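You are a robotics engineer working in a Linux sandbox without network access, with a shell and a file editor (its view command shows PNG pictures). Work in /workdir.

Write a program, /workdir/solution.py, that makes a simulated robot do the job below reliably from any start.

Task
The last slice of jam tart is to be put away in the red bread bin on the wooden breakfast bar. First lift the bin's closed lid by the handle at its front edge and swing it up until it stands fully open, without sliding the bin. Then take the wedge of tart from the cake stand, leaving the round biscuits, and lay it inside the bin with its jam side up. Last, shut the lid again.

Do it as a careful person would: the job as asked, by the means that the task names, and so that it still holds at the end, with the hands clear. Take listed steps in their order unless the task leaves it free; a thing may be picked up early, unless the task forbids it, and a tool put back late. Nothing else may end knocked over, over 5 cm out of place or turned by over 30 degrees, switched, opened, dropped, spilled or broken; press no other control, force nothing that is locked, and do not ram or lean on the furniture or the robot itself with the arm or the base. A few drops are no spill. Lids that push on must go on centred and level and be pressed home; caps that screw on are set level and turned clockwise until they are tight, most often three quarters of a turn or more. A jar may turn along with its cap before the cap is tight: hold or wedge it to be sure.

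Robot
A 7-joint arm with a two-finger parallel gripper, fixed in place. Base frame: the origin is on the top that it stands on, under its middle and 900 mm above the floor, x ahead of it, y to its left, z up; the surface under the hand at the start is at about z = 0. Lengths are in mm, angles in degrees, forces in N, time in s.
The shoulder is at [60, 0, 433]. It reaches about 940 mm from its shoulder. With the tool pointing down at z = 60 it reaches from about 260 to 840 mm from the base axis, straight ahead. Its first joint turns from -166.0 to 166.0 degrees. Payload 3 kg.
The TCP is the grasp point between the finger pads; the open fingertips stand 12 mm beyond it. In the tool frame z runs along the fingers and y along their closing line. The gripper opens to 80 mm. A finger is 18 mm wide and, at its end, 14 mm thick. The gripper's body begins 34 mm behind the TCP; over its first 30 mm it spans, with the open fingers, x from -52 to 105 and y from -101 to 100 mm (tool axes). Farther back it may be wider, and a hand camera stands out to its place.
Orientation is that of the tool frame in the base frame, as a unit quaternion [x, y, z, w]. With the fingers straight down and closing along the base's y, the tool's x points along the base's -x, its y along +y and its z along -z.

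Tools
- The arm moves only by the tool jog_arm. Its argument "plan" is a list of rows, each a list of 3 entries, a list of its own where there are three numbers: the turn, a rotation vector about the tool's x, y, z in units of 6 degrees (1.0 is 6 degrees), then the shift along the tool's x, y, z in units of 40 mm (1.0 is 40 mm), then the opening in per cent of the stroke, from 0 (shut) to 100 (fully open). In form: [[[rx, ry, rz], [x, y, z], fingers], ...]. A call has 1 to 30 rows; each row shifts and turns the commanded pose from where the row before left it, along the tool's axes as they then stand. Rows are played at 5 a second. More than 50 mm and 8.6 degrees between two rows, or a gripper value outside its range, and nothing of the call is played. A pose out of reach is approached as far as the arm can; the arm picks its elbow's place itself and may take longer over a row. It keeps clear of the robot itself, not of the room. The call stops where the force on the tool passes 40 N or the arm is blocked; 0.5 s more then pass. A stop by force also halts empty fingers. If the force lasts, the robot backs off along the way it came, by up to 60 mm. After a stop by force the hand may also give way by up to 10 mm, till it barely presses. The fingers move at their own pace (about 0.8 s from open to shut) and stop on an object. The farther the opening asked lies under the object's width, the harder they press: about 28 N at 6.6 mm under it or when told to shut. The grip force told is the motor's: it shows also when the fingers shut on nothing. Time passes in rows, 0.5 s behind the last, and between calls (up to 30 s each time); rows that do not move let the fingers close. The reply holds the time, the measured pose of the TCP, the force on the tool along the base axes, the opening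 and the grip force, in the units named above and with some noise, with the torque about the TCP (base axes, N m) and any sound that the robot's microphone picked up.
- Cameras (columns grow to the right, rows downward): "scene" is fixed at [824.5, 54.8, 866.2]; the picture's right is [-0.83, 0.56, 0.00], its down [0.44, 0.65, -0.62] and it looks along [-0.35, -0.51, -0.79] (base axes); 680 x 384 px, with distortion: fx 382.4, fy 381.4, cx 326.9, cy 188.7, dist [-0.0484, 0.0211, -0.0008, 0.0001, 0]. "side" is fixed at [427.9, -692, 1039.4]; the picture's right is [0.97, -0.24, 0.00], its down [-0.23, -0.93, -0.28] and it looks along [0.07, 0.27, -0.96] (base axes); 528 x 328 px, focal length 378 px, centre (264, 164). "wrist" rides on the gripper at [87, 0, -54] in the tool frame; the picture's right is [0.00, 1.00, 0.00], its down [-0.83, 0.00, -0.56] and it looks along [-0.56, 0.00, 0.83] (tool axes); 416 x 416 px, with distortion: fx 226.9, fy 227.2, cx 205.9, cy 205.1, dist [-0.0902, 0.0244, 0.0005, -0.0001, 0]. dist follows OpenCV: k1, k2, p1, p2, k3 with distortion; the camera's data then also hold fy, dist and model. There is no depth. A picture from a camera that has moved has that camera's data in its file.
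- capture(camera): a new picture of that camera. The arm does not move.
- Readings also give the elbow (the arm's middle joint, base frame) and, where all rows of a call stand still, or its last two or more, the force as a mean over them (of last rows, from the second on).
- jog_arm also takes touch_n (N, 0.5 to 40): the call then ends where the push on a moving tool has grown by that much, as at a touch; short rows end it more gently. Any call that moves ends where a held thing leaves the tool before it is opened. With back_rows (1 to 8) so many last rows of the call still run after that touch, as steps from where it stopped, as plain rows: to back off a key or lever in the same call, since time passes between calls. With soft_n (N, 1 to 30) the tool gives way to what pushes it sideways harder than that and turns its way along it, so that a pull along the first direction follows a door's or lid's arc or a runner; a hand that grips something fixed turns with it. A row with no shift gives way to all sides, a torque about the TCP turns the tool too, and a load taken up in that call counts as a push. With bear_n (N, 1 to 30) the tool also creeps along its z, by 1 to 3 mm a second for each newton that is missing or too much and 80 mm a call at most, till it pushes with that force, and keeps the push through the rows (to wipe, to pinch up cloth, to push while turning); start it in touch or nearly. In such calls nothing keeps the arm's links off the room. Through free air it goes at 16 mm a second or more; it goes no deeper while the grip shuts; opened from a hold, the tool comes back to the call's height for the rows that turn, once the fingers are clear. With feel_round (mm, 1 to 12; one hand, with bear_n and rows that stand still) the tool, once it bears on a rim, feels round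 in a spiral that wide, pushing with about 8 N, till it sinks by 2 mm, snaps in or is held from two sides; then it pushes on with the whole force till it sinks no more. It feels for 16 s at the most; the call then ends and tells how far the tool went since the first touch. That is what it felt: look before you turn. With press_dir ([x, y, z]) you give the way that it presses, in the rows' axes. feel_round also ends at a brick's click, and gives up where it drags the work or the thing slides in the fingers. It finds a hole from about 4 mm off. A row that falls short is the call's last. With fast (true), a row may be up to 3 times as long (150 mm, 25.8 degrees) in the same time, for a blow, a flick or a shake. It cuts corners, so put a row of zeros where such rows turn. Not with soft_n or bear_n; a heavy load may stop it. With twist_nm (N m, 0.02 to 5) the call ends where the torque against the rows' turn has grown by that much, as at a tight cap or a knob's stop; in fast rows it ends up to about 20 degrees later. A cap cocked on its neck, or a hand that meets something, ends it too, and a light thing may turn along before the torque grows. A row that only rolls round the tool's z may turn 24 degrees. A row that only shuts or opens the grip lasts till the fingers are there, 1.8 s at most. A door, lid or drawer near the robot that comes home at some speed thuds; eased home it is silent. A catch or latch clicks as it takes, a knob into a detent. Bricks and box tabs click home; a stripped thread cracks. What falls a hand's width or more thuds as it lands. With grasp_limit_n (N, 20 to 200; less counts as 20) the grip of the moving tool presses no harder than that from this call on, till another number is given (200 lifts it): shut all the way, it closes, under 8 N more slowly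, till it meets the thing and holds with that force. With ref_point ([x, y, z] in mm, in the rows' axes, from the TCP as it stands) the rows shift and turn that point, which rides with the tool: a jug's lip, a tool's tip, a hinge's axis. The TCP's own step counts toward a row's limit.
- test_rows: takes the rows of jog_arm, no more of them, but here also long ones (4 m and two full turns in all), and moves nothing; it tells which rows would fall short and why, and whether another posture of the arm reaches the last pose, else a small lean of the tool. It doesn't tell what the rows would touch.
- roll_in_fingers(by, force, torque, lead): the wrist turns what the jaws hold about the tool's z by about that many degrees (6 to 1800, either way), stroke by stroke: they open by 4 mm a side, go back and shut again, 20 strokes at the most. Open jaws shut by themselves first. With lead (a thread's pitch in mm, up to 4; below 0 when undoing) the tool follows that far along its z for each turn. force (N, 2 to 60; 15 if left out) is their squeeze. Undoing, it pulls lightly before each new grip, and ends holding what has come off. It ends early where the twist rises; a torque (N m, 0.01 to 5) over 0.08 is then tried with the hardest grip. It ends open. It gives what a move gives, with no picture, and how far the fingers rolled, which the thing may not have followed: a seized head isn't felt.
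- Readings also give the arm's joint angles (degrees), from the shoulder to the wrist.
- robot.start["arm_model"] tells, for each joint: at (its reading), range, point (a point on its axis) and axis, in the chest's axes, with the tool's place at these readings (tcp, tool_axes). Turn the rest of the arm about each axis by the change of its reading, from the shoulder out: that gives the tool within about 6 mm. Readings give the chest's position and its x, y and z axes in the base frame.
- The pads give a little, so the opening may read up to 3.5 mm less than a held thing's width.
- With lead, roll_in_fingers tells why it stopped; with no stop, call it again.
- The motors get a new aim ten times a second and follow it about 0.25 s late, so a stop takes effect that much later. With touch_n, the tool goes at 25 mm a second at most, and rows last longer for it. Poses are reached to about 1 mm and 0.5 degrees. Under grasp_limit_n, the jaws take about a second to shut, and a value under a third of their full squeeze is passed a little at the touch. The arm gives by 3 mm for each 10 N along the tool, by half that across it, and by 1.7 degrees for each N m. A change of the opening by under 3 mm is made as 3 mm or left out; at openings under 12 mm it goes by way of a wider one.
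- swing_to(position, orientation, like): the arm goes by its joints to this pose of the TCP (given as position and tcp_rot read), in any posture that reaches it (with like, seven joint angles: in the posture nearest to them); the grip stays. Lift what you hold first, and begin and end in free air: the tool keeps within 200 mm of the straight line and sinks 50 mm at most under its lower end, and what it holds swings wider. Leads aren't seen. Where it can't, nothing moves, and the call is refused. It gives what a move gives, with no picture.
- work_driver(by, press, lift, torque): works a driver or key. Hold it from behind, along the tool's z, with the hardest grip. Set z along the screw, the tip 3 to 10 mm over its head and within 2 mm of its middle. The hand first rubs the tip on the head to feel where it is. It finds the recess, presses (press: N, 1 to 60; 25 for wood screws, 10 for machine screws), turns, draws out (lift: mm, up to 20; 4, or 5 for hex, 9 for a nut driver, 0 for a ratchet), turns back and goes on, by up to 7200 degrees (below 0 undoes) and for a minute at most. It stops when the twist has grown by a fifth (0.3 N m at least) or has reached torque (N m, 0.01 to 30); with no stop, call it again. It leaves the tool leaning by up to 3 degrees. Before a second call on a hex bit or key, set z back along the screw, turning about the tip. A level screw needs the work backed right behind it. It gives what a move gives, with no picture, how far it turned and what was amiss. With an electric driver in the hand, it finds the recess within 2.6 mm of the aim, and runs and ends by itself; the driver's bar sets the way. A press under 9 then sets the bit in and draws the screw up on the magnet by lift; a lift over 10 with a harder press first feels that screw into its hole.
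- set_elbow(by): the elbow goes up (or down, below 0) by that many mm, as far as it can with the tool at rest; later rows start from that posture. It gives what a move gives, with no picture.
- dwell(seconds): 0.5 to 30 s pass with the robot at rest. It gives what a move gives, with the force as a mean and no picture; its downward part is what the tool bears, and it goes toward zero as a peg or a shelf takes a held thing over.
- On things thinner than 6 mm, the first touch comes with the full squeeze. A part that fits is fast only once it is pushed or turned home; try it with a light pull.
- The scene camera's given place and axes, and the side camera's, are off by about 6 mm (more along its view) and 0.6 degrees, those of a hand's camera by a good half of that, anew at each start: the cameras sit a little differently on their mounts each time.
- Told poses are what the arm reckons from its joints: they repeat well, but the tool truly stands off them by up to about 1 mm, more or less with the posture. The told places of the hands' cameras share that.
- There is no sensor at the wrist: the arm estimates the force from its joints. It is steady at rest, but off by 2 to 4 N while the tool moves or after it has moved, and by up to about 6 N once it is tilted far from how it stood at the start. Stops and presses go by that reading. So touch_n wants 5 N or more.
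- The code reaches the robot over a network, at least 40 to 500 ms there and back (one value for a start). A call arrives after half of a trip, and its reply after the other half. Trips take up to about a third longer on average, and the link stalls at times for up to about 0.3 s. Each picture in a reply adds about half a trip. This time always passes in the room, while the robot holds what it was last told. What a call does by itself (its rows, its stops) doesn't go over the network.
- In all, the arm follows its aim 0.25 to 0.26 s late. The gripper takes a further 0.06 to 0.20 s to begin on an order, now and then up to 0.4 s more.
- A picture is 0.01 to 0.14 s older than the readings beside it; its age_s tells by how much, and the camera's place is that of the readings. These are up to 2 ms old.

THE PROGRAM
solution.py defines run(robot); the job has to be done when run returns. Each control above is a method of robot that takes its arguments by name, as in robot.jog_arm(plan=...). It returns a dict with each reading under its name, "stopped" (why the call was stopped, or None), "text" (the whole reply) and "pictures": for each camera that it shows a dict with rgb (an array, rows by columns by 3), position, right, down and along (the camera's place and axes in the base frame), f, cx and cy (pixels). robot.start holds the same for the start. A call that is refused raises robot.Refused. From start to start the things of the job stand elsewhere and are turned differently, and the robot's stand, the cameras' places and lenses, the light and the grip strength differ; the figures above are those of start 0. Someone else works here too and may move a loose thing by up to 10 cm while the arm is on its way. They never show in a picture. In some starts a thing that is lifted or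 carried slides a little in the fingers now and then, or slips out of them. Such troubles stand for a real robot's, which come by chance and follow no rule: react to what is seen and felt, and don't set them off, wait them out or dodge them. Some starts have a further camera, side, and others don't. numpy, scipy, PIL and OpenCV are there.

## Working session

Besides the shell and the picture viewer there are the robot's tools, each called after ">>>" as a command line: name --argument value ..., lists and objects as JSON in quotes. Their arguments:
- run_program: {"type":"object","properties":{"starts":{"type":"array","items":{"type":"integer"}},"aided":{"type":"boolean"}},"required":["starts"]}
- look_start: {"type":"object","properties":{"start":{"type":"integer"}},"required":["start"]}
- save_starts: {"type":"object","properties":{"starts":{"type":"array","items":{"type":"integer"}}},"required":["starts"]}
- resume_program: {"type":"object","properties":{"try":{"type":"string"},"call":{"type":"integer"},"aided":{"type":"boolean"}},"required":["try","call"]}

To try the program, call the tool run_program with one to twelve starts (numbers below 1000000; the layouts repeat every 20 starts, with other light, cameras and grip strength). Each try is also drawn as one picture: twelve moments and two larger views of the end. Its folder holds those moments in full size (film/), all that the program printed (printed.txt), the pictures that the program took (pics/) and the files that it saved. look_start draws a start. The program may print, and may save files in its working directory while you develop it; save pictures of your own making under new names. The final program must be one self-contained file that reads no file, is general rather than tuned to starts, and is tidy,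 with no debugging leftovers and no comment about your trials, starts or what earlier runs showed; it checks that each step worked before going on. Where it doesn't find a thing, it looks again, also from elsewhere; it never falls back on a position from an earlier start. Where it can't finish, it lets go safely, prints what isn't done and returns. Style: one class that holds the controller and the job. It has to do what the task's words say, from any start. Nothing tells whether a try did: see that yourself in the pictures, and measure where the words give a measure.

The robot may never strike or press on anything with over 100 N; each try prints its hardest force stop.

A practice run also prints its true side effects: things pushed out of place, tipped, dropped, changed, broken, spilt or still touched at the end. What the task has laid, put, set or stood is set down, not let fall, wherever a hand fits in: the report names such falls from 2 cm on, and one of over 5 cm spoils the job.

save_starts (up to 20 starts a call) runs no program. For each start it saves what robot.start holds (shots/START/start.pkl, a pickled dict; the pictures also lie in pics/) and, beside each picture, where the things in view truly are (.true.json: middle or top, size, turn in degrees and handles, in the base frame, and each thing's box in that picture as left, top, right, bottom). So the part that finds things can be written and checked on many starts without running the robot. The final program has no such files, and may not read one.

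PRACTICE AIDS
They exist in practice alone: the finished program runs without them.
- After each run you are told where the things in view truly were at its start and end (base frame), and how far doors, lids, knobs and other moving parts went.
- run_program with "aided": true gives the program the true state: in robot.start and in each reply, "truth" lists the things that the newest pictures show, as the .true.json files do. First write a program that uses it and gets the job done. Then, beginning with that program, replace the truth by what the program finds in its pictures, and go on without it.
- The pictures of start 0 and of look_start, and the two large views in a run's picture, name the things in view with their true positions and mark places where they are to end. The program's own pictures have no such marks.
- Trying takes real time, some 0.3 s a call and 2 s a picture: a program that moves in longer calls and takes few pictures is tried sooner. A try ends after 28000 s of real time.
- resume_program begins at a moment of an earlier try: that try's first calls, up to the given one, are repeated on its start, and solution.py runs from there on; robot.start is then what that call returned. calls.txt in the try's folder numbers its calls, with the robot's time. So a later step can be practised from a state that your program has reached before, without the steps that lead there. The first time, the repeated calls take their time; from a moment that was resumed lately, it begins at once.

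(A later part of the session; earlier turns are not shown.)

View /workdir/runs/058_start205/film.png

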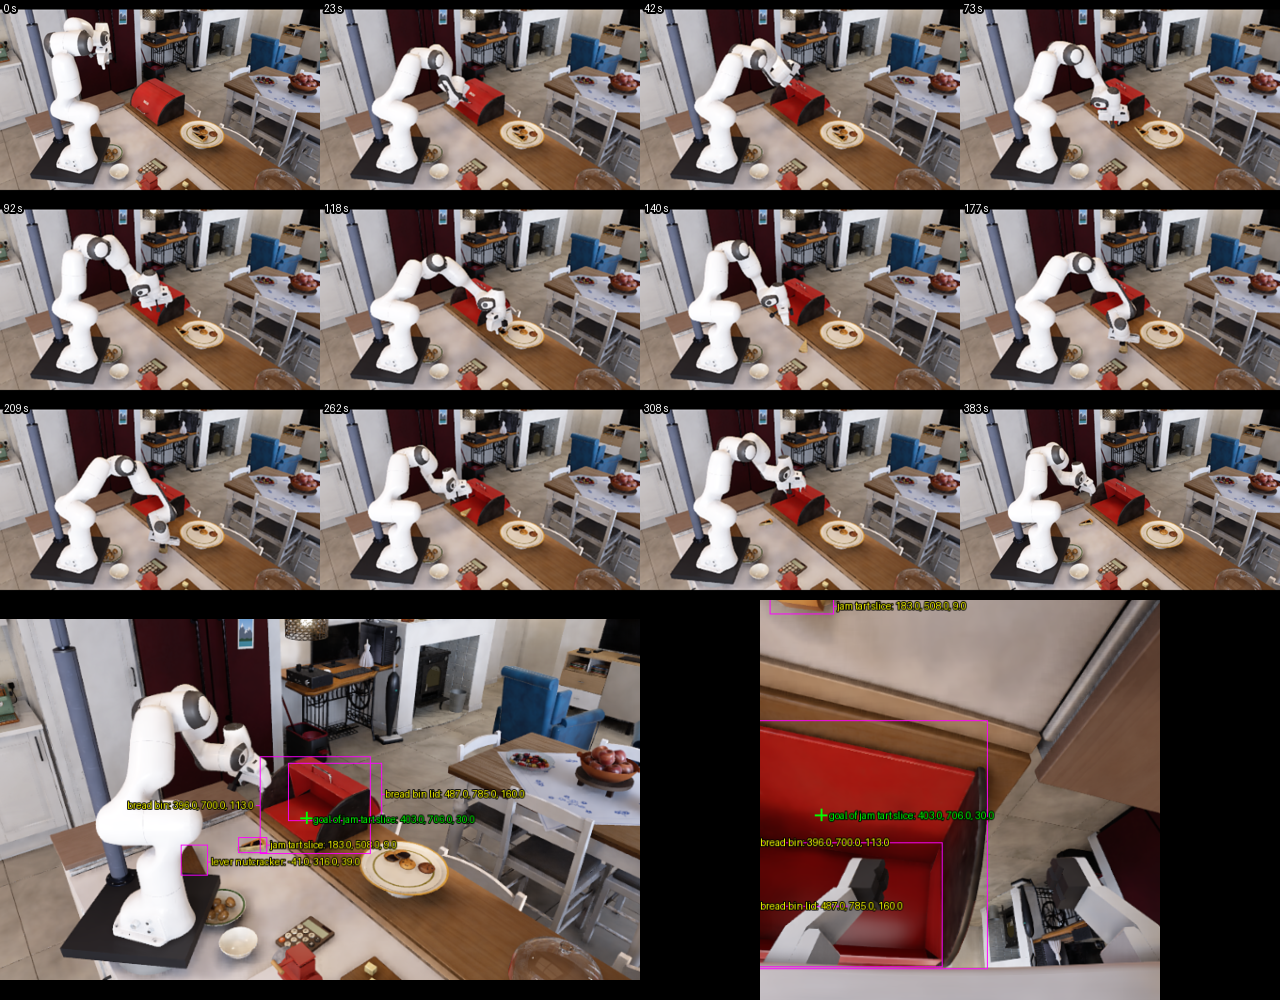

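```bash
cd /workdir && cat dev/strip.py dev/summ.py dev/v.py dev/ed.py build.sh buildr.sh; ls runs/058_start205 runs/058_start205/pics | head -150; cut -c1-200 runs/058_start205/calls.txt | sed -n 30,260p
```

```text
import glob,cv2,numpy as np,sys
size,cols=int(sys.argv[1]),int(sys.argv[2]); ims=[]
for a in sys.argv[3:]:
    run,r=a.split(':'); P=sorted(glob.glob(f'/workdir/runs/{run}/pics/*wrist.png'))
    idx=range(*map(int,r.split('-'))) if '-' in r else map(int,r.split(','))
    for i in idx:
        im=cv2.resize(cv2.imread(P[i])[:380,18:398],(size,size),interpolation=cv2.INTER_AREA); cv2.putText(im,f'{run[-3:]}#{i}',(2,12),0,0.45,(0,255,255),1); ims.append(im)
while len(ims)%cols: ims.append(ims[0]*0)
cv2.imwrite('/tmp/v.png',np.vstack([np.hstack(ims[i:i+cols]) for i in range(0,len(ims),cols)]))
import sys,glob,re
import numpy as np
for d in sorted(glob.glob(f'/workdir/runs/{sys.argv[1]}_*'),key=lambda d:int(d.split('start')[1])):
    L=open(d+'/log.txt').read().splitlines(); P=open(d+'/printed.txt').read()
    F=[np.linalg.norm([float(x) for x in re.search(r'F \[(.*?)\]',l).group(1).split()]) for l in L if '  lid ' in l]
    print('==',d.split('/')[-1],P.strip()[:140] if 'Done:' not in P else '','maxF',round(max(F or [0]),1),'holds',sum(' hold ' in l for l in L),*[l.split(' ',1)[1] for l in L if ' grip ' in l])
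    last=None
    for l in L:
        t=l.split(' ',1)[1]; show=any(k in t for k in ('NO OPT','swing','not in','bin False','LOST','text:','measured','reach False','rake'))
        if t.startswith('pinch'):
            f=[float(x) for x in re.findall(r'/(-?[\d.]+)',t)]; t=f"{t.split(' W ')[0]} n{t.count('] ')-1} max {max(f)} end {np.mean(f[-5:]):.2f}"; show=True
        if 'stop:' in t and 'changed' not in t and 'row 1: the held' not in t: show=True
        if 'tart False' in t and l is not L[-2]: show=True
        if 'tart True' in t:
            m=re.search(r' d \[(.*?)\]',t); sh=float(t.split('sh ')[1].split()[0])
            if sh<0.62 or (m and max(abs(float(x)) for x in m.group(1).split())>4.5): show=True
        if ' held ' in t and t[0]=='#':
            w=t.split(); v=[float(x) for a in re.findall(r'\[(.*?)\]',t) for x in a.split()]+[float(w[2])/2,float(w[3])]
            if max(map(abs,v))>4 or float(w[5])<0.5: show=True
        if t.startswith('swing True') or t.startswith('swing False') or 'heard' in t: show=False
        if t.startswith('   text'): t='heard'
        if show and t!=last: print('  ',l.split(' ')[0],t[:150]); last=t
import sys
sys.path.insert(0,'/workdir/dev')
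from lib import *
run=sys.argv[1]; idx=[int(a) for a in sys.argv[2].split(',')]; k=float(sys.argv[3]) if len(sys.argv)>3 else 1
S=pickle.load(open(f'/workdir/runs/{run}/shots.pkl','rb'))
ims=[]
for i in idx:
    im=bgr(S[i]['pic']); im=cv2.resize(im,None,fx=k,fy=k,interpolation=cv2.INTER_CUBIC)
    cv2.putText(im,f'#{i}',(4,16),0,0.6,(0,255,255),2); ims.append(im)
    t=S[i]['truth'].get('jam tart slice'); print(i,S[i]['by'],S[i]['clock'],t and {k:v for k,v in t.items() if k in('centre','size','yaw','foot_top_z','tilt')})
n=int(sys.argv[4]) if len(sys.argv)>4 else 3
while len(ims)%n: ims.append(ims[0]*0)
cv2.imwrite('/tmp/v.png',np.vstack([np.hstack(ims[i:i+n]) for i in range(0,len(ims),n)]))
def sub(f,a,b,new):
    s=open(f).read(); i=s.index(a); j=s.index(b,i) if b else len(s); open(f,'w').write(s[:i]+new+s[j:])
def rep(f,a,b):
    s=open(f).read(); assert s.count(a)==1,(f,a,s.count(a)); open(f,'w').write(s.replace(a,b))
#!/bin/sh
cd /workdir; cat src/a_head.py src/a2_see.py src/b_ctl.py src/c_plan.py src/d_look.py src/e_job.py src/${1:-y_run}.py > solution.py; python3 -c "import ast;ast.parse(open('solution.py').read())"; wc -l solution.py
#!/bin/sh
cd /workdir && cat src/a_head.py src/a2_see.py src/b_ctl.py src/c_plan.py src/d_look.py src/e_job.py src/z_dev.py src/z_res.py src/$1.py > solution.py
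runs/058_start205:
calls.txt
film
film.png
pics
printed.txt
solution.py

runs/058_start205/pics:
000_scene.json
000_scene.png
000_side.json
000_side.png
000_wrist.json
000_wrist.png
001_scene.json
001_scene.png
002_wrist.json
002_wrist.png
003_side.json
003_side.png
005_wrist.json
005_wrist.png
011_wrist.json
011_wrist.png
013_wrist.json
013_wrist.png
031_wrist.json
031_wrist.png
036_wrist.json
036_wrist.png
040_wrist.json
040_wrist.png
042_wrist.json
042_wrist.png
044_wrist.json
044_wrist.png
047_wrist.json
047_wrist.png
056_wrist.json
056_wrist.png
074_wrist.json
074_wrist.png
079_wrist.json
079_wrist.png
083_wrist.json
083_wrist.png
088_wrist.json
088_wrist.png
091_wrist.json
091_wrist.png
094_wrist.json
094_wrist.png
096_wrist.json
096_wrist.png
098_wrist.json
098_wrist.png
108_wrist.json
108_wrist.png
124_wrist.json
124_wrist.png
129_wrist.json
129_wrist.png
134_wrist.json
134_wrist.png
137_wrist.json
137_wrist.png
139_wrist.json
139_wrist.png
141_wrist.json
141_wrist.png
144_wrist.json
144_wrist.png
167_wrist.json
167_wrist.png
171_wrist.json
171_wrist.png
175_wrist.json
175_wrist.png
178_wrist.json
178_wrist.png
180_wrist.json
180_wrist.png
183_wrist.json
183_wrist.png
185_wrist.json
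185_wrist.png
206_wrist.json
206_wrist.png
210_wrist.json
210_wrist.png
214_wrist.json
214_wrist.png
222_wrist.json
222_wrist.png
224_wrist.json
224_wrist.png
226_wrist.json
226_wrist.png
228_wrist.json
228_wrist.png
250_wrist.json
250_wrist.png
256_wrist.json
256_wrist.png
261_wrist.json
261_wrist.png
264_wrist.json
264_wrist.png
267_wrist.json
267_wrist.png
270_wrist.json
270_wrist.png
273_wrist.json
273_wrist.png
278_wrist.json
278_wrist.png
282_wrist.json
282_wrist.png
285_wrist.json
285_wrist.png
287_wrist.json
287_wrist.png
291_wrist.json
291_wrist.png
30 46.1 s capture
31 51.4 s swing_to
32 51.5 s test_rows
33 51.6 s capture
34 53.0 s jog_arm
35 53.1 s capture
36 54.5 s jog_arm
37 54.6 s capture
38 57.6 s jog_arm
39 57.7 s capture
40 59.1 s jog_arm
41 60.2 s dwell
42 61.3 s dwell
43 62.4 s dwell
44 63.5 s dwell
45 64.7 s dwell
46 66.3 s jog_arm
47 66.4 s capture
48 73.4 s jog_arm
49 75.0 s jog_arm
50 76.1 s dwell
51 77.2 s dwell
52 78.3 s dwell
53 79.4 s dwell
54 80.5 s dwell
55 81.7 s dwell
56 82.8 s dwell
57 83.9 s dwell
58 84.9 s jog_arm
59 86.1 s jog_arm
60 87.1 s jog_arm
61 88.9 s swing_to
62 89.0 s capture
63 92.4 s swing_to
64 94.1 s swing_to
65 95.7 s swing_to
66 95.8 s capture
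67 99.1 s swing_to
68 100.6 s swing_to
69 100.7 s capture
70 102.7 s swing_to
71 104.3 s swing_to
72 105.9 s swing_to
73 106.0 s capture
74 110.4 s swing_to
75 110.5 s test_rows
76 110.7 s capture
77 112.0 s jog_arm
78 112.1 s capture
79 113.3 s jog_arm
80 113.4 s capture
81 116.4 s jog_arm
82 116.5 s capture
83 118.0 s jog_arm
84 119.1 s dwell
85 120.2 s dwell
86 121.3 s dwell
87 122.4 s dwell
88 123.6 s dwell
89 125.4 s jog_arm
90 125.5 s capture
91 130.3 s jog_arm
92 131.4 s dwell
93 132.5 s dwell
94 133.6 s dwell
95 134.7 s dwell
96 135.8 s dwell
97 136.9 s dwell
98 138.1 s dwell
99 139.2 s dwell
100 140.2 s jog_arm
101 141.4 s jog_arm
102 142.4 s jog_arm
103 144.3 s swing_to
104 144.4 s capture
105 148.2 s swing_to
106 150.1 s swing_to
107 151.9 s swing_to
108 152.0 s capture
109 154.0 s swing_to
110 155.7 s swing_to
111 157.3 s swing_to
112 157.4 s capture
113 160.8 s swing_to
114 161.0 s test_rows
115 161.1 s capture
116 162.4 s jog_arm
117 162.5 s capture
118 163.8 s jog_arm
119 163.9 s capture
120 166.8 s jog_arm
121 166.9 s capture
122 168.0 s jog_arm
123 169.1 s dwell
124 170.2 s dwell
125 171.3 s dwell
126 172.4 s dwell
127 173.5 s dwell
128 176.5 s jog_arm
129 177.6 s dwell
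130 178.8 s dwell
131 179.9 s dwell
132 181.0 s dwell
133 182.1 s dwell
134 183.2 s dwell
135 184.3 s dwell
136 185.5 s dwell
137 186.5 s jog_arm
138 187.7 s jog_arm
139 189.0 s jog_arm
140 191.2 s swing_to
141 193.1 s swing_to
142 193.2 s capture
143 196.2 s swing_to
144 197.7 s swing_to
145 197.8 s capture
146 199.8 s swing_to
147 201.5 s swing_to
148 203.1 s swing_to
149 203.2 s capture
150 206.4 s swing_to
151 206.6 s test_rows
152 206.7 s capture
153 208.0 s jog_arm
154 208.1 s capture
155 209.3 s jog_arm
156 209.5 s capture
157 212.4 s jog_arm
158 212.5 s capture
159 213.8 s jog_arm
160 214.9 s dwell
161 216.1 s dwell
162 217.3 s dwell
163 218.4 s dwell
164 219.5 s dwell
165 222.5 s jog_arm
166 226.1 s jog_arm
167 229.9 s jog_arm
168 232.9 s jog_arm
169 235.2 s jog_arm
170 236.2 s jog_arm
171 239.4 s jog_arm
172 240.6 s jog_arm
173 241.9 s swing_to
174 243.8 s swing_to
175 245.6 s swing_to
176 247.5 s swing_to
177 247.6 s capture
178 249.8 s swing_to
179 251.7 s swing_to
180 251.8 s capture
181 253.9 s swing_to
182 255.7 s swing_to
183 257.5 s swing_to
184 257.6 s capture
185 259.9 s swing_to
186 261.8 s swing_to
187 263.7 s swing_to
188 265.7 s swing_to
189 267.9 s swing_to
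190 268.1 s test_rows
191 268.1 s capture
192 269.8 s jog_arm
193 269.9 s capture
194 271.4 s jog_arm
195 271.5 s capture
196 274.4 s jog_arm
197 274.5 s capture
198 275.9 s jog_arm
199 277.0 s dwell
200 278.1 s dwell
201 279.2 s dwell
202 280.3 s dwell
203 281.6 s dwell
204 284.8 s jog_arm
205 288.4 s jog_arm
206 289.5 s dwell
207 290.6 s dwell
208 291.7 s dwell
209 292.9 s dwell
210 294.1 s jog_arm
211 296.1 s jog_arm
212 296.9 s jog_arm
213 299.0 s swing_to
214 301.0 s swing_to
215 302.9 s swing_to
216 304.7 s swing_to
217 304.8 s capture
218 308.1 s swing_to
219 309.8 s swing_to
220 311.7 s swing_to
221 313.4 s swing_to
222 313.5 s capture
223 317.0 s swing_to
224 319.0 s swing_to
225 320.9 s swing_to
226 323.0 s swing_to
227 323.1 s capture
228 326.9 s swing_to
229 327.0 s capture
230 330.1 s swing_to
231 331.5 s swing_to
232 331.6 s capture
233 335.7 s swing_to
234 337.2 s swing_to
235 337.4 s capture
236 352.6 s swing_to
237 352.7 s capture
238 356.0 s swing_to
239 358.4 s swing_to
240 360.1 s swing_to
241 361.8 s swing_to
242 361.9 s capture
243 365.2 s swing_to
244 366.9 s swing_to
245 367.9 s swing_to
246 368.0 s capture
247 371.9 s swing_to
248 372.0 s capture
249 376.2 s swing_to
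250 376.3 s capture
251 379.8 s swing_to
252 381.5 s swing_to
253 382.5 s swing_to
254 382.6 s capture
```

```bash
cd /workdir && ls runs/058_start205/pics/*wrist.png | wc -l; python3 dev/strip.py 320 4 058_start205:41-53; cat dev/lib.py; cat src/z_dev.py; cat src/z_res.py; ls src dev
```

```text
54
import sys,pickle,glob,time
sys.path.insert(0,'/workdir/dev')
from mont import mont
from scipy import ndimage
from scipy.spatial import ConvexHull
FAINT_EDGE=0.02
exec(open('/workdir/src/a_head.py').read())
exec(open('/workdir/src/a2_see.py').read())
np.set_printoptions(precision=2,suppress=True,linewidth=200)
def shots(run):
    S=pickle.load(open(f'/workdir/runs/{run}/shots.pkl','rb')); return S if S[0]['what']=='start' else [dict(what='start')]+S
def bgr(pic):
    v=np.array([[pic["f"], 0, pic["cx"]], [0, pic.get("fy", pic["f"]), pic["cy"]], [0, 0, 1]])
    return cv2.undistort(np.ascontiguousarray(pic['rgb'][...,::-1]),v,np.array(pic.get('dist',[0]*5),float))
def tartpose(s):
    t=s['truth']['jam tart slice']; return flat_pose(*t['centre'][:2],t['foot_top_z'][0],t['yaw'])
def binpose(s):
    piv=s['truth']['bread bin lid']['pivot']; return flat_pose(piv[0],piv[1],0,s['truth']['bread bin']['yaw']-90)
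def dots(im,spots,k=1,col=(0,255,0),r=1):
    for p in spots:
        if np.all(np.abs(p)<5000): cv2.circle(im,tuple(int(round(v*16)) for v in (p+0.5)*k-0.5),16*r,col,-1,cv2.LINE_AA,4)
    return im
RUNS=['015_start11']+[f'016_start{i}' for i in (2,6,8,12,16,18)]

def calib(S,idx,spread=(6,6,6,.4,.4,.4)):
    v0=view_of(S[0]['pics']['wrist']) if 'pics' in S[0] else None
    E=np.linalg.inv(S[0]['tool'])@v0['eye'] if v0 else pickle.load(open('/workdir/dev/mounts.pkl','rb'))[0]
    V=[dict(v0,gap=S[0]['gap'])] if v0 else []
    V+=[dict(view_of(S[i]['pic']),gap=S[i]['gap']) for i in idx]; sc=0; seen=np.linalg.inv(E)
    for v in V:
        P,D=pad_edges(v['gap']); _,n=across(v,seen,P,D); soft=cv2.GaussianBlur(v['light'],(0,0),1.5); q=pixels(v,apply(seen,P)-MOUNT_SHIFTS[:,None])
        sc=sc+(sample(soft,q+3*n)-sample(soft,q-3*n)).mean(1)
    C=pose(MOUNT_SHIFTS[sc.argmax()])
    val,share=fit_edges(V,'light',lambda v,s:pad_edges(v['gap']),lambda x,v:np.linalg.inv(E@C@nudge(x)),np.array(spread),(4,2,2))
    return E,C@nudge(val),share
def wview(s,E,mount):
    v=view_of(s['pic']); v['gap']=s['gap']; v['pic']=s['pic']; v['tool']=v['eye']@np.linalg.inv(E); v['eye']=v['eye']@mount
    mask_hand(v,np.linalg.inv(E@mount),s['gap']); return v
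SK=flat_pose(0,1.55,0,-1.9)
def err(F,T): d=np.linalg.inv(T)@F; return np.array([*d[:3,3],yaw_of(d)])


import pickle, time, traceback
np.set_printoptions(precision=1, suppress=True, linewidth=200)
SK = flat_pose(0, 1.55, 0, -1.9)
class Dev(TartJob):
    truth = {}
    shots = []
    clock = 0
    def note(self, reply):
        super().note(reply); self.force = np.array(reply.get('mean force', reply['ft_force']), float); self.text = reply.get('text', ''); self.clock = reply.get('clock', 0)
        for t in reply.get('truth', []): self.truth[t['name']] = t
        if self.stopped: self.say('   stop:', self.stopped[:50], 'F', self.force)
        if 'sound' in self.text.lower() or 'heard' in self.text.lower(): self.say('   text:', self.text[-160:])
    def say(self, *a):
        with open('log.txt', 'a') as f: print(f'{self.clock:.0f}', *a, file=f)
    def look(self, camera='wrist'):
        cap = self.robot.capture; keep = {}
        r = cap(camera=camera)
        for t in r.get('truth', []): self.truth[t['name']] = t
        class R:
            def capture(s, camera): return r
        robot, self.robot = self.robot, R()
        try: view = super().look(camera)
        finally: self.robot = robot
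        self.shots.append(dict(what=camera, by=traceback.extract_stack()[-2].name, pic=r['pictures'][camera], tool=self.tool, gap=self.gap, squeeze=self.squeeze, camera=self.camera, mount=self.mount, bin=self.bin, tart=self.tart, jam_up=self.jam_up, lid=self.lid, stand=self.stand, clock=self.clock,
                               truth={k: v for k, v in self.truth.items() if k.startswith(('bread', 'jam', 'cake'))}))
        return view
    def tb(self):
        if 'bread bin' not in self.truth: return None
        piv = self.truth['bread bin lid']['pivot']; return flat_pose(piv[0], piv[1], 0, self.truth['bread bin']['yaw'] - 90)
    def tt(self):
        t = self.truth.get('jam tart slice'); return t and flat_pose(*t['centre'][:2], t['centre'][2] - 8.5, t['yaw']) @ (SK if t['tilt'] < 90 else flat_pose(0, -1.55, 0, 1.9))
    def err(self, F, T):
        if T is None or F is None: return ''
        d = np.linalg.inv(T) @ F; return np.array([*d[:3, 3], yaw_of(d)])
    def see_bin(self, view):
        old = self.bin; ok = super().see_bin(view)
        self.say(f'#{len(self.shots)-1} bin', ok, 'lid', round(self.lid, 1), 'd', self.err(self.bin, old)[[0, 1, 3]], 'err', self.err(self.bin, self.tb()), self.truth.get('bread bin lid', {}).get('now', '')); return ok
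    def see_tart(self, view):
        old = self.tart; ok = super().see_tart(view)
        self.say(f'#{len(self.shots)-1} tart', ok, *(('sh', round(fit_tart([view], self.jam_up, self.tart, (2, 2, .5, .1, .1, 2))[1], 2), 'up' if self.jam_up else 'DOWN', 'd', self.err(self.tart, old), 'err', self.err(self.tart, self.tt())) if ok else ())); return ok
    def see_held(self, taken, pinch=BALANCE):
        tip, sag, m = super().see_held(taken, pinch); t = self.truth.get('jam tart slice', {})
        self.say(f'#{len(self.shots)-1} held', tip, round(sag, 1), 'm', round(m, 2), f'{self.gap}/{self.squeeze}', 'tilt', t.get('tilt', ''), 'slid', self.err(self.tool @ taken, self.tt())); return tip, sag, m
    def measure_tart(self, view):
        ok = super().measure_tart(view); t = self.truth.get('jam tart slice', {})
        self.say('measured', ok, local(self.bin, self.tart[:3, 3]), 'head', round(wrap(yaw_of(self.tart) - yaw_of(self.bin))), 'up', np.degrees(self.tart[2, :2]), 'true tilt', t.get('tilt'), 'err', self.err(self.tart, self.tt())); return ok
    def has_tart(self):
        ok = super().has_tart()
        if not ok: self.say('LOST at', self.tool[:3, 3])
        return ok
    def reach_tart(self, grip):
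        ok = super().reach_tart(grip); self.say('reach', ok); return ok
    def take_up(self, options, hollow=False):
        c = super().take_up(options, hollow)
        if c is None: self.say('NO OPTION', traceback.extract_stack()[-2].name)
        elif isinstance(c, list): self.say('rake' if len(c) == 5 else 'rake/tip', local(self.bin, c[-3][:3, 3]), local(self.bin, c[-2][:3, 3]), 'lean', round(np.degrees(np.arccos(-c[2][2, 2]))))
        elif isinstance(c, tuple) and len(c) == 5: self.say('hold', c)
        elif isinstance(c, tuple): self.say('grip', -np.sign(c[0][0, 0]), round(np.degrees(np.arcsin(c[0][0, 2]))), np.round(c[1]))
        return c
    def note_lid(self, hold):
        super().note_lid(hold); self.say(' lid', round(self.lid, 1), 'F', self.force, f'{self.gap}/{self.squeeze}')
    def pinch_tart(self, width, enough):
        self.trace = []; ok = super().pinch_tart(width, enough)
        T = self.tt(); self.say('pinch', ok, 'W', round(width, 1), 'asked', round(self.opening, 1), 'hand', '' if T is None else local(T, self.tool[:3, 3]), ' '.join(self.trace)); self.trace = None; return ok
    trace = None
    def wait(self, seconds):
        super().wait(seconds)
        if self.trace is not None: self.trace.append(f'{self.gap}/{self.squeeze}')
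    def fingers(self, opening):
        super().fingers(opening)
        if self.trace is not None: self.trace.append(f'[{opening:.1f}] {self.gap}/{self.squeeze}')
    def swing(self, goal):
        ok = super().swing(goal); d = np.degrees(self.q - goal)
        if not ok or abs(d).max() > 8: self.say('swing', ok, d, self.stopped)
        return ok
    def in_reach(self, goals):
        ok = super().in_reach(goals)
        if not ok: self.say('not in reach')
        return ok

def run(robot):
    job = Dev.__new__(Dev); job.__init__(robot)
    try: job.run()
    finally:
        job.say('mount', job.mount[:3, 3], Rotation.from_matrix(job.mount[:3, :3]).as_rotvec(degrees=True))
        pickle.dump(job.shots, open('shots.pkl', 'wb'))

def resumed(robot, folder, cls=None):
    """dev only: a job that goes on from a moment of an earlier try"""
    import re
    cls = cls or Dev
    S = pickle.load(open(f'/workdir/runs/{folder}/shots.pkl', 'rb'))
    st = pickle.load(open('/workdir/shots/%d/start.pkl' % (int(folder.split('start')[1]) % 20), 'rb'))
    now = robot.start
    class R:
        start = st
    job = cls.__new__(cls); job.__init__(R); job.robot = robot
    s = [s for s in S if s['by'] == 'reach_tart'][-1]
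    job.camera, job.mount, job.bin, job.stand, job.tart, job.lid = s['camera'], s['mount'], s['bin'], s['stand'], s['tart'], s['lid']
    job.pad_views = [0] * 9
    job.note(robot.dwell(seconds=0.5)); job.opening = job.gap - 0.3
    return job
dev:
a.png
cam.py
ch.py
cl.py
crop.py
ed.py
edge.py
ev.py
ev10.py
ev11.py
ev12.py
ev13.py
ev14.py
ev15.py
ev16.py
ev17.py
ev18.py
ev2.py
ev3.py
ev4.py
ev5.py
ev6.py
ev7.py
ev8.py
ev9.py
exp12.py
exp_bal.py
gaphead.py
head.py
kin.py
lib.py
lint.py
m_scene0.png
m_scene1.png
m_side0.png
m_side1.png
m_wrist.png
mont.py
mounts.pkl
ortho.py
ov.py
pad.py
plantest.py
plantest2.py
pt.py
pt10.py
pt11.py
pt2.py
pt3.py
pt4.py
pt5.py
pt6.py
pt7.py
pt8.py
pt9.py
set.py
shape.py
shape2.py
show.py
sol_020.py
strip.py
summ.py
t1.py
t2.py
t3.py
t4.py
t5.py
t6.py
t7.py
t8.py
t9.py
tart_g.pkl
tart_g0.5.pkl
tart_g1.0.pkl
top.py
v.py

src:
a2_see.py
a_head.py
b_ctl.py
c_plan.py
d_look.py
e_job.py
r1.py
r2.py
r3.py
r4.py
r5.py
r6.py
r7.py
x1.py
x2.py
x3.py
x4.py
x5.py
x6.py
x7.py
x_base.py
y_run.py
z_dev.py
z_res.py
```

View /tmp/v.png

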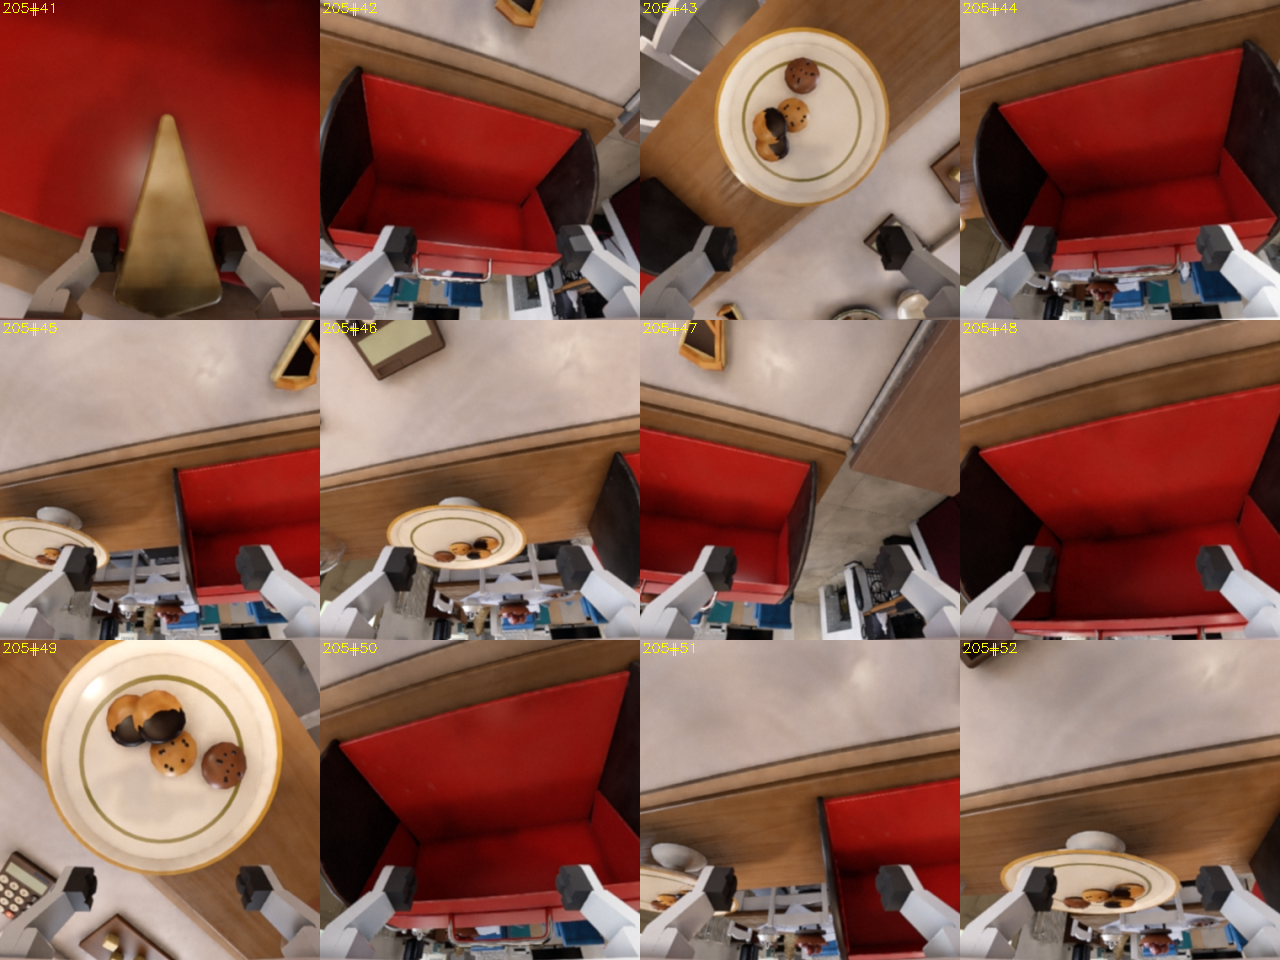

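```bash
cd /workdir && A=""; for s in 200 201 203 204 206 207 208 209 211 215 222; do n=$(ls runs/058_start$s/pics/*wrist.png | wc -l); echo $s $n; A="$A 058_start$s:$((n-5))"; done; python3 dev/strip.py 280 4 $A; cp /tmp/v.png /tmp/v_end.png; python3 dev/strip.py 210 6 058_start205:5-41; ls; ls bak; for f in src/x?.py src/r?.py; do echo "## $f"; head -c 700 $f; done
```

```text
200 20
201 29
203 20
204 20
206 30
207 20
208 20
209 41
211 20
215 23
222 25
bak
build.sh
buildr.sh
buildx.sh
dev
pics
runs
shots
solution.py
src
start0
src_029
src_033
src_038
src_040
src_048
src_056
## src/x1.py
def run(robot):
    j = Ex(robot); j.arrive()
    r = robot.test_rows(plan=[[[0,0,0],[0,0,0],60]]); j.say(sorted(r), r['text'][:200])
    r = robot.capture(camera='wrist'); j.say(sorted(r), sorted(r['pictures']['wrist']))
    r = robot.jog_arm(plan=[[[0,0,0],[0,0,0],j.opening/0.8]]); j.say(r['text'])
    j.say('W', j.W)
    j.fingers(j.W - 3); out = [f'{j.clock}:' + j.f()]
    for i in range(40):
        j.note(robot.jog_arm(plan=[[[0,0,0],[0,0,0.005*(-1)**i],j.opening/0.8]])); out.append(j.f())
    j.say(*out, j.clock)
    j.fingers(j.W + 7); j.glide([shifted(j.tool, 40 * UP)])
## src/x2.py
import pickle
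def run(robot):
    j = Ex(robot); j.arrive()
    j.say('W', j.W, 'gap', j.gap)
    def tick(i, d, o=None, **k):
        return robot.jog_arm(plan=[[[0,0,0],[0,0,-d/40*(-1)**i],(o or j.opening)/0.8]], touch_n=40, **k)
    for d in (0.2, 0.5, 1, 2):
        ts = [tick(i, d)['clock'] for i in range(4)]; j.say(d, np.diff(ts).round(2).tolist())
    j.seat()
    j.say('W', j.W)
    shots = []
    for s in (3, 6.2):
        j.opening = j.W - s; out = []
        j.note(tick(0, 0.5)); t0 = j.clock; out.append(j.f())
        for i in range(28):
            r = robot.capture(camera='wrist'); p = r['pictures']['wrist']
            shots.append((s, r['taken'], t0, p['age_s'], p['rgb'][240:## src/x3.py
def run(robot):
    j = Ex.__new__(Ex); j.robot = robot; j.opening = 39.7
    j.note(robot.jog_arm(plan=[[[0,0,0],[0,0,0],39.7/0.8]]))
    def st():
        t = j.truth.get('jam tart slice', {})
        return f"{j.clock:.0f}:{j.f()}" + (f" {local(j.tool, t['centre'])} tilt {t.get('tilt')}" if t else '')
    j.refresh(); j.say(st(), j.tool[:3, 3])
    T = j.tart_true()
    home = pose(j.tool[:3, 3] + 45 * UP, turn(T[:3, 1], 0) @ j.tool[:3, :3])
    j.glide([shifted(j.tool, 15 * UP), home], step=8, spin=3)
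    j.refresh(); j.say(st(), j.stopped)
    for i in range(12):
        j.glide([shifted(home, turn(UP, 90 * i) @ (30, 0, 0)), home], step=8); txt = j.stopped
        j.refresh(); j.say(st(## src/x4.py
def run(robot):
    j = Ex(robot); j.arrive()
    for k in range(24):
        s = (1.2, 2.0, 2.8)[k // 8]; way = ('direct', 'step')[k % 2]
        j.seat(); out = []
        if way == 'step':
            j.fingers(j.W - s + 3.2); out.append(j.f() + ' >')
        j.fingers(j.W - s); out.append(j.f())
        for i in range(4):
            j.fingers(j.opening); out.append(j.f())
        j.say(s, way[0], round(j.opening, 1), *out)
        j.fingers(j.W + 7); j.wait(1)
    j.glide([shifted(j.tool, 40 * UP)])
## src/x5.py
def run(robot):
    j = Ex(robot); j.survey(with_stand=True); j.study_bin(); j.find_tart(); j.refresh()
    lean = 12
    g = tart_grip(1, lean, 13); T = j.tart_true()
    j.take_up([(1, 0, [shifted(T @ g, 90 * UP), T @ g])])
    def st():
        j.refresh(); t = j.truth['jam tart slice']; return f"{local(j.tart_true(), j.tool[:3, 3])} t{t['tilt']}"
    for k, s in enumerate((1.5, 1.5, 2.5, 2.5, 3.5, 3.5)):
        g = tart_grip(1, (12, 0)[k % 2], 13)
        j.refresh(); T = j.tart_true(); T[2, 3] = 100
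        j.glide([shifted(T @ g, 23 * UP)], step=12); j.fingers(tart_width(13) - s); out = [j.f()]
        j.wait(0.5); out.append(j.f()); j.opening = j.gap - 0.3 if 0 else j.opening
       ## src/x6.py
def run(robot):
    j = Ex(robot)
    def rows(*os, dz=0.2, **k):
        j.opening = os[-1]; t = j.clock
        j.note(robot.jog_arm(plan=[[[0,0,0],[0,0,-dz/40*(-1)**i],o/0.8] for i, o in enumerate(os)], **k)); return f'{j.f()}({j.clock-t:.1f}s)'
    j.fingers(80)
    j.survey(with_stand=True); j.study_bin(); j.find_tart(); j.refresh(); flip = 1
    g = tart_grip(1, 12, 13); T = j.tart_true()
    flip = j.take_up([(f, 0, [shifted(T @ tart_grip(f, 0, 13), h * UP) for h in (90, 0)]) for f in (1, -1)]); j.seat(0, 13, flip, heights=(50, 50, 25, 25, 25, 0))
    for k in range(18):
        s = (2.5, 3.5, 4.5)[k % 3]; d = 1.7; lean = (12, 0)[k // 3 % 2]
        j.seat(lean * flip, 13, flip, heigh## src/x7.py
D = 1.3
def wscale(v,guess):
    f=lambda x,v: np.linalg.inv(v['eye'])@guess@nudge(np.r_[x[:3],0,0,x[3]])@np.diag([1,1+x[4],1,1])
    g=lambda v,seen: outline(TART_MODELS[True],2.5,v,np.linalg.inv(v['eye'])@guess)
    val,sh=fit_edges([v],'yellow',g,f,np.array([3,3,0.3,2,0.1]),(5,3,2,2)); return round(val[4]*42.5, 1)
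def run(robot):
    j = Ex(robot)
    def rows(*os, dz=0.2, **k):
        j.opening = os[-1]; t = j.clock
        j.note(robot.jog_arm(plan=[[[0,0,0],[0,0,-dz/40*(-1)**i],o/0.8] for i, o in enumerate(os)], **k)); return f'{j.f()}'
    j.fingers(80)
    j.survey(with_stand=True); j.study_bin(); j.find_tart(); j.refresh(); flip = 1
    g = tart_grip(1, 12, 13); T = j.tart_true()
 ## src/r1.py
def run(robot):
    job = resumed(robot, '020_start7')
    job.fingers(50); job.glide([shifted(job.tool, 40 * UP)])
    try: job.put_tart(); job.move_lid(0.0)
    finally: pickle.dump(job.shots, open('shots.pkl', 'wb'))
## src/r2.py
def run(robot):
    job = resumed(robot, '033_start19'); job.opening = 75; job.jam_up = False
    def st(tag):
        job.look(); t = job.truth['jam tart slice']
        job.say(f'#{len(job.shots)-1}', tag, f'{job.gap}/{job.squeeze}', 'tilt', t['tilt'], 'z', t['foot_top_z'], 'in tool', local(job.tool, t['centre']), 'F', job.force)
    try:
        for k in range(3):
            job.find_tart()
            c = job.take_up(job.turn_options(job.tart), hollow=True)
            if c is None:
                job.move_tart(job.turning_places()); job.find_tart(); c = job.take_up(job.turn_options(job.tart), hollow=True)
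            grip, way = c
            taken = job.take_tart(grip, TURN_PINCH); s## src/r3.py
class Dev2(Dev):
    def st(job, tag):
        job.look(); t = job.truth['jam tart slice']
        job.say(f'#{len(job.shots)-1}', tag, f'{job.gap}/{job.squeeze}', 'tilt', t['tilt'], 'z', t['foot_top_z'], 'in tool', local(job.tool, t['centre']), 'F', job.force)
    def move_held(self, goals, step, **how):
        ok = super().move_held(goals, step, **how)
        if step == 6: self.st('turn')
        return ok
    def fingers(self, o):
        if o == 75: self.st('laid')
        super().fingers(o)
def run(robot):
    job = resumed(robot, FOLDER, Dev2); job.opening = 75; job.jam_up = False
    try: job.put_tart()
    finally: pickle.dump(job.shots, open('shots.pkl', 'wb'))
FOLDER = '033_start## src/r4.py
class Drop(Dev):
    drops = 0
    def carry_tart(self, path):
        if self.drops >= 1: return super().carry_tart(path)
        self.drops += 1
        rng = np.random.default_rng(int(abs(self.mount[0, 3]) * 1e6)); k = rng.uniform(3, 8); i = int(k)
        taken = np.linalg.inv(path[0]) @ self.tart
        goals = path[1:i + 1] + [between(path[i], path[i + 1], 10)[int((k - i) * 10)]]
        self.glide(goals[:1], step=4); self.move_held(goals[1:], 12)
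        self.glide([self.tool @ pose((0, 0, 0), turn((0, 1, 0), rng.uniform(-25, 25)))], spin=3)
        self.say('rake-free DROP at', local(self.bin, self.tool[:3, 3]), 'r', round(np.linalg.norm(self.tool[:2, 3] - self.stand[:2])))
        ## src/r5.py
def run(robot):
    folder = '049_start163' if robot.start['clock'] > 300 else '041_start135'
    job = resumed(robot, folder)
    if '135' in folder: job.tart = upright(job.tool, 20)
    try:
        job.put_tart(); print('Done: in', job.move_lid(0.0))
    finally: pickle.dump(job.shots, open('shots.pkl', 'wb'))
## src/r6.py
def run(robot):
    job = resumed(robot, '049_start163'); job.find_tart(); tart = job.tart
    path = job.take_up(job.tip_options(tart), hollow=True); job.fingers(4); job.glide(path[1:2], step=10)
    def st():
        job.look(); t = job.truth['jam tart slice']; print(local(tart, apply(job.tool, (0, 0, 12))).round(), round(job.tool[2, 3] - 42), t['centre'], t['yaw'], t['tilt'])
    job.glide(path[2:3], step=49.9); st()
    pickle.dump(job.shots, open('shots.pkl', 'wb'))
## src/r7.py
def run(robot):
    st = pickle.load(open('/workdir/shots/9/start.pkl', 'rb'))
    class R:
        start = st
    job = Dev.__new__(Dev); job.__init__(R); job.robot = robot
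    job.note(robot.dwell(seconds=0.5)); job.opening = job.gap; job.lid = 78.0
    job.camera = np.linalg.inv(job.tool) @ view_of(robot.capture(camera='wrist')['pictures']['wrist'])['eye']
    job.cameras = ['scene', 'wrist']
    job.glide([shifted(job.tool, 200 * UP)]); job.fingers(80)
    job.bin = flat_pose(395, 673, 0, -133) @ pose((-44, 0, 0)); job.stand = np.array([693., 385, 100])
    try:
        job.study_bin(); job.study_bin(); job.tart = flat_pose(480, 330, 20, 0)
        job.put_tart(); print('Done: in')
    f
```

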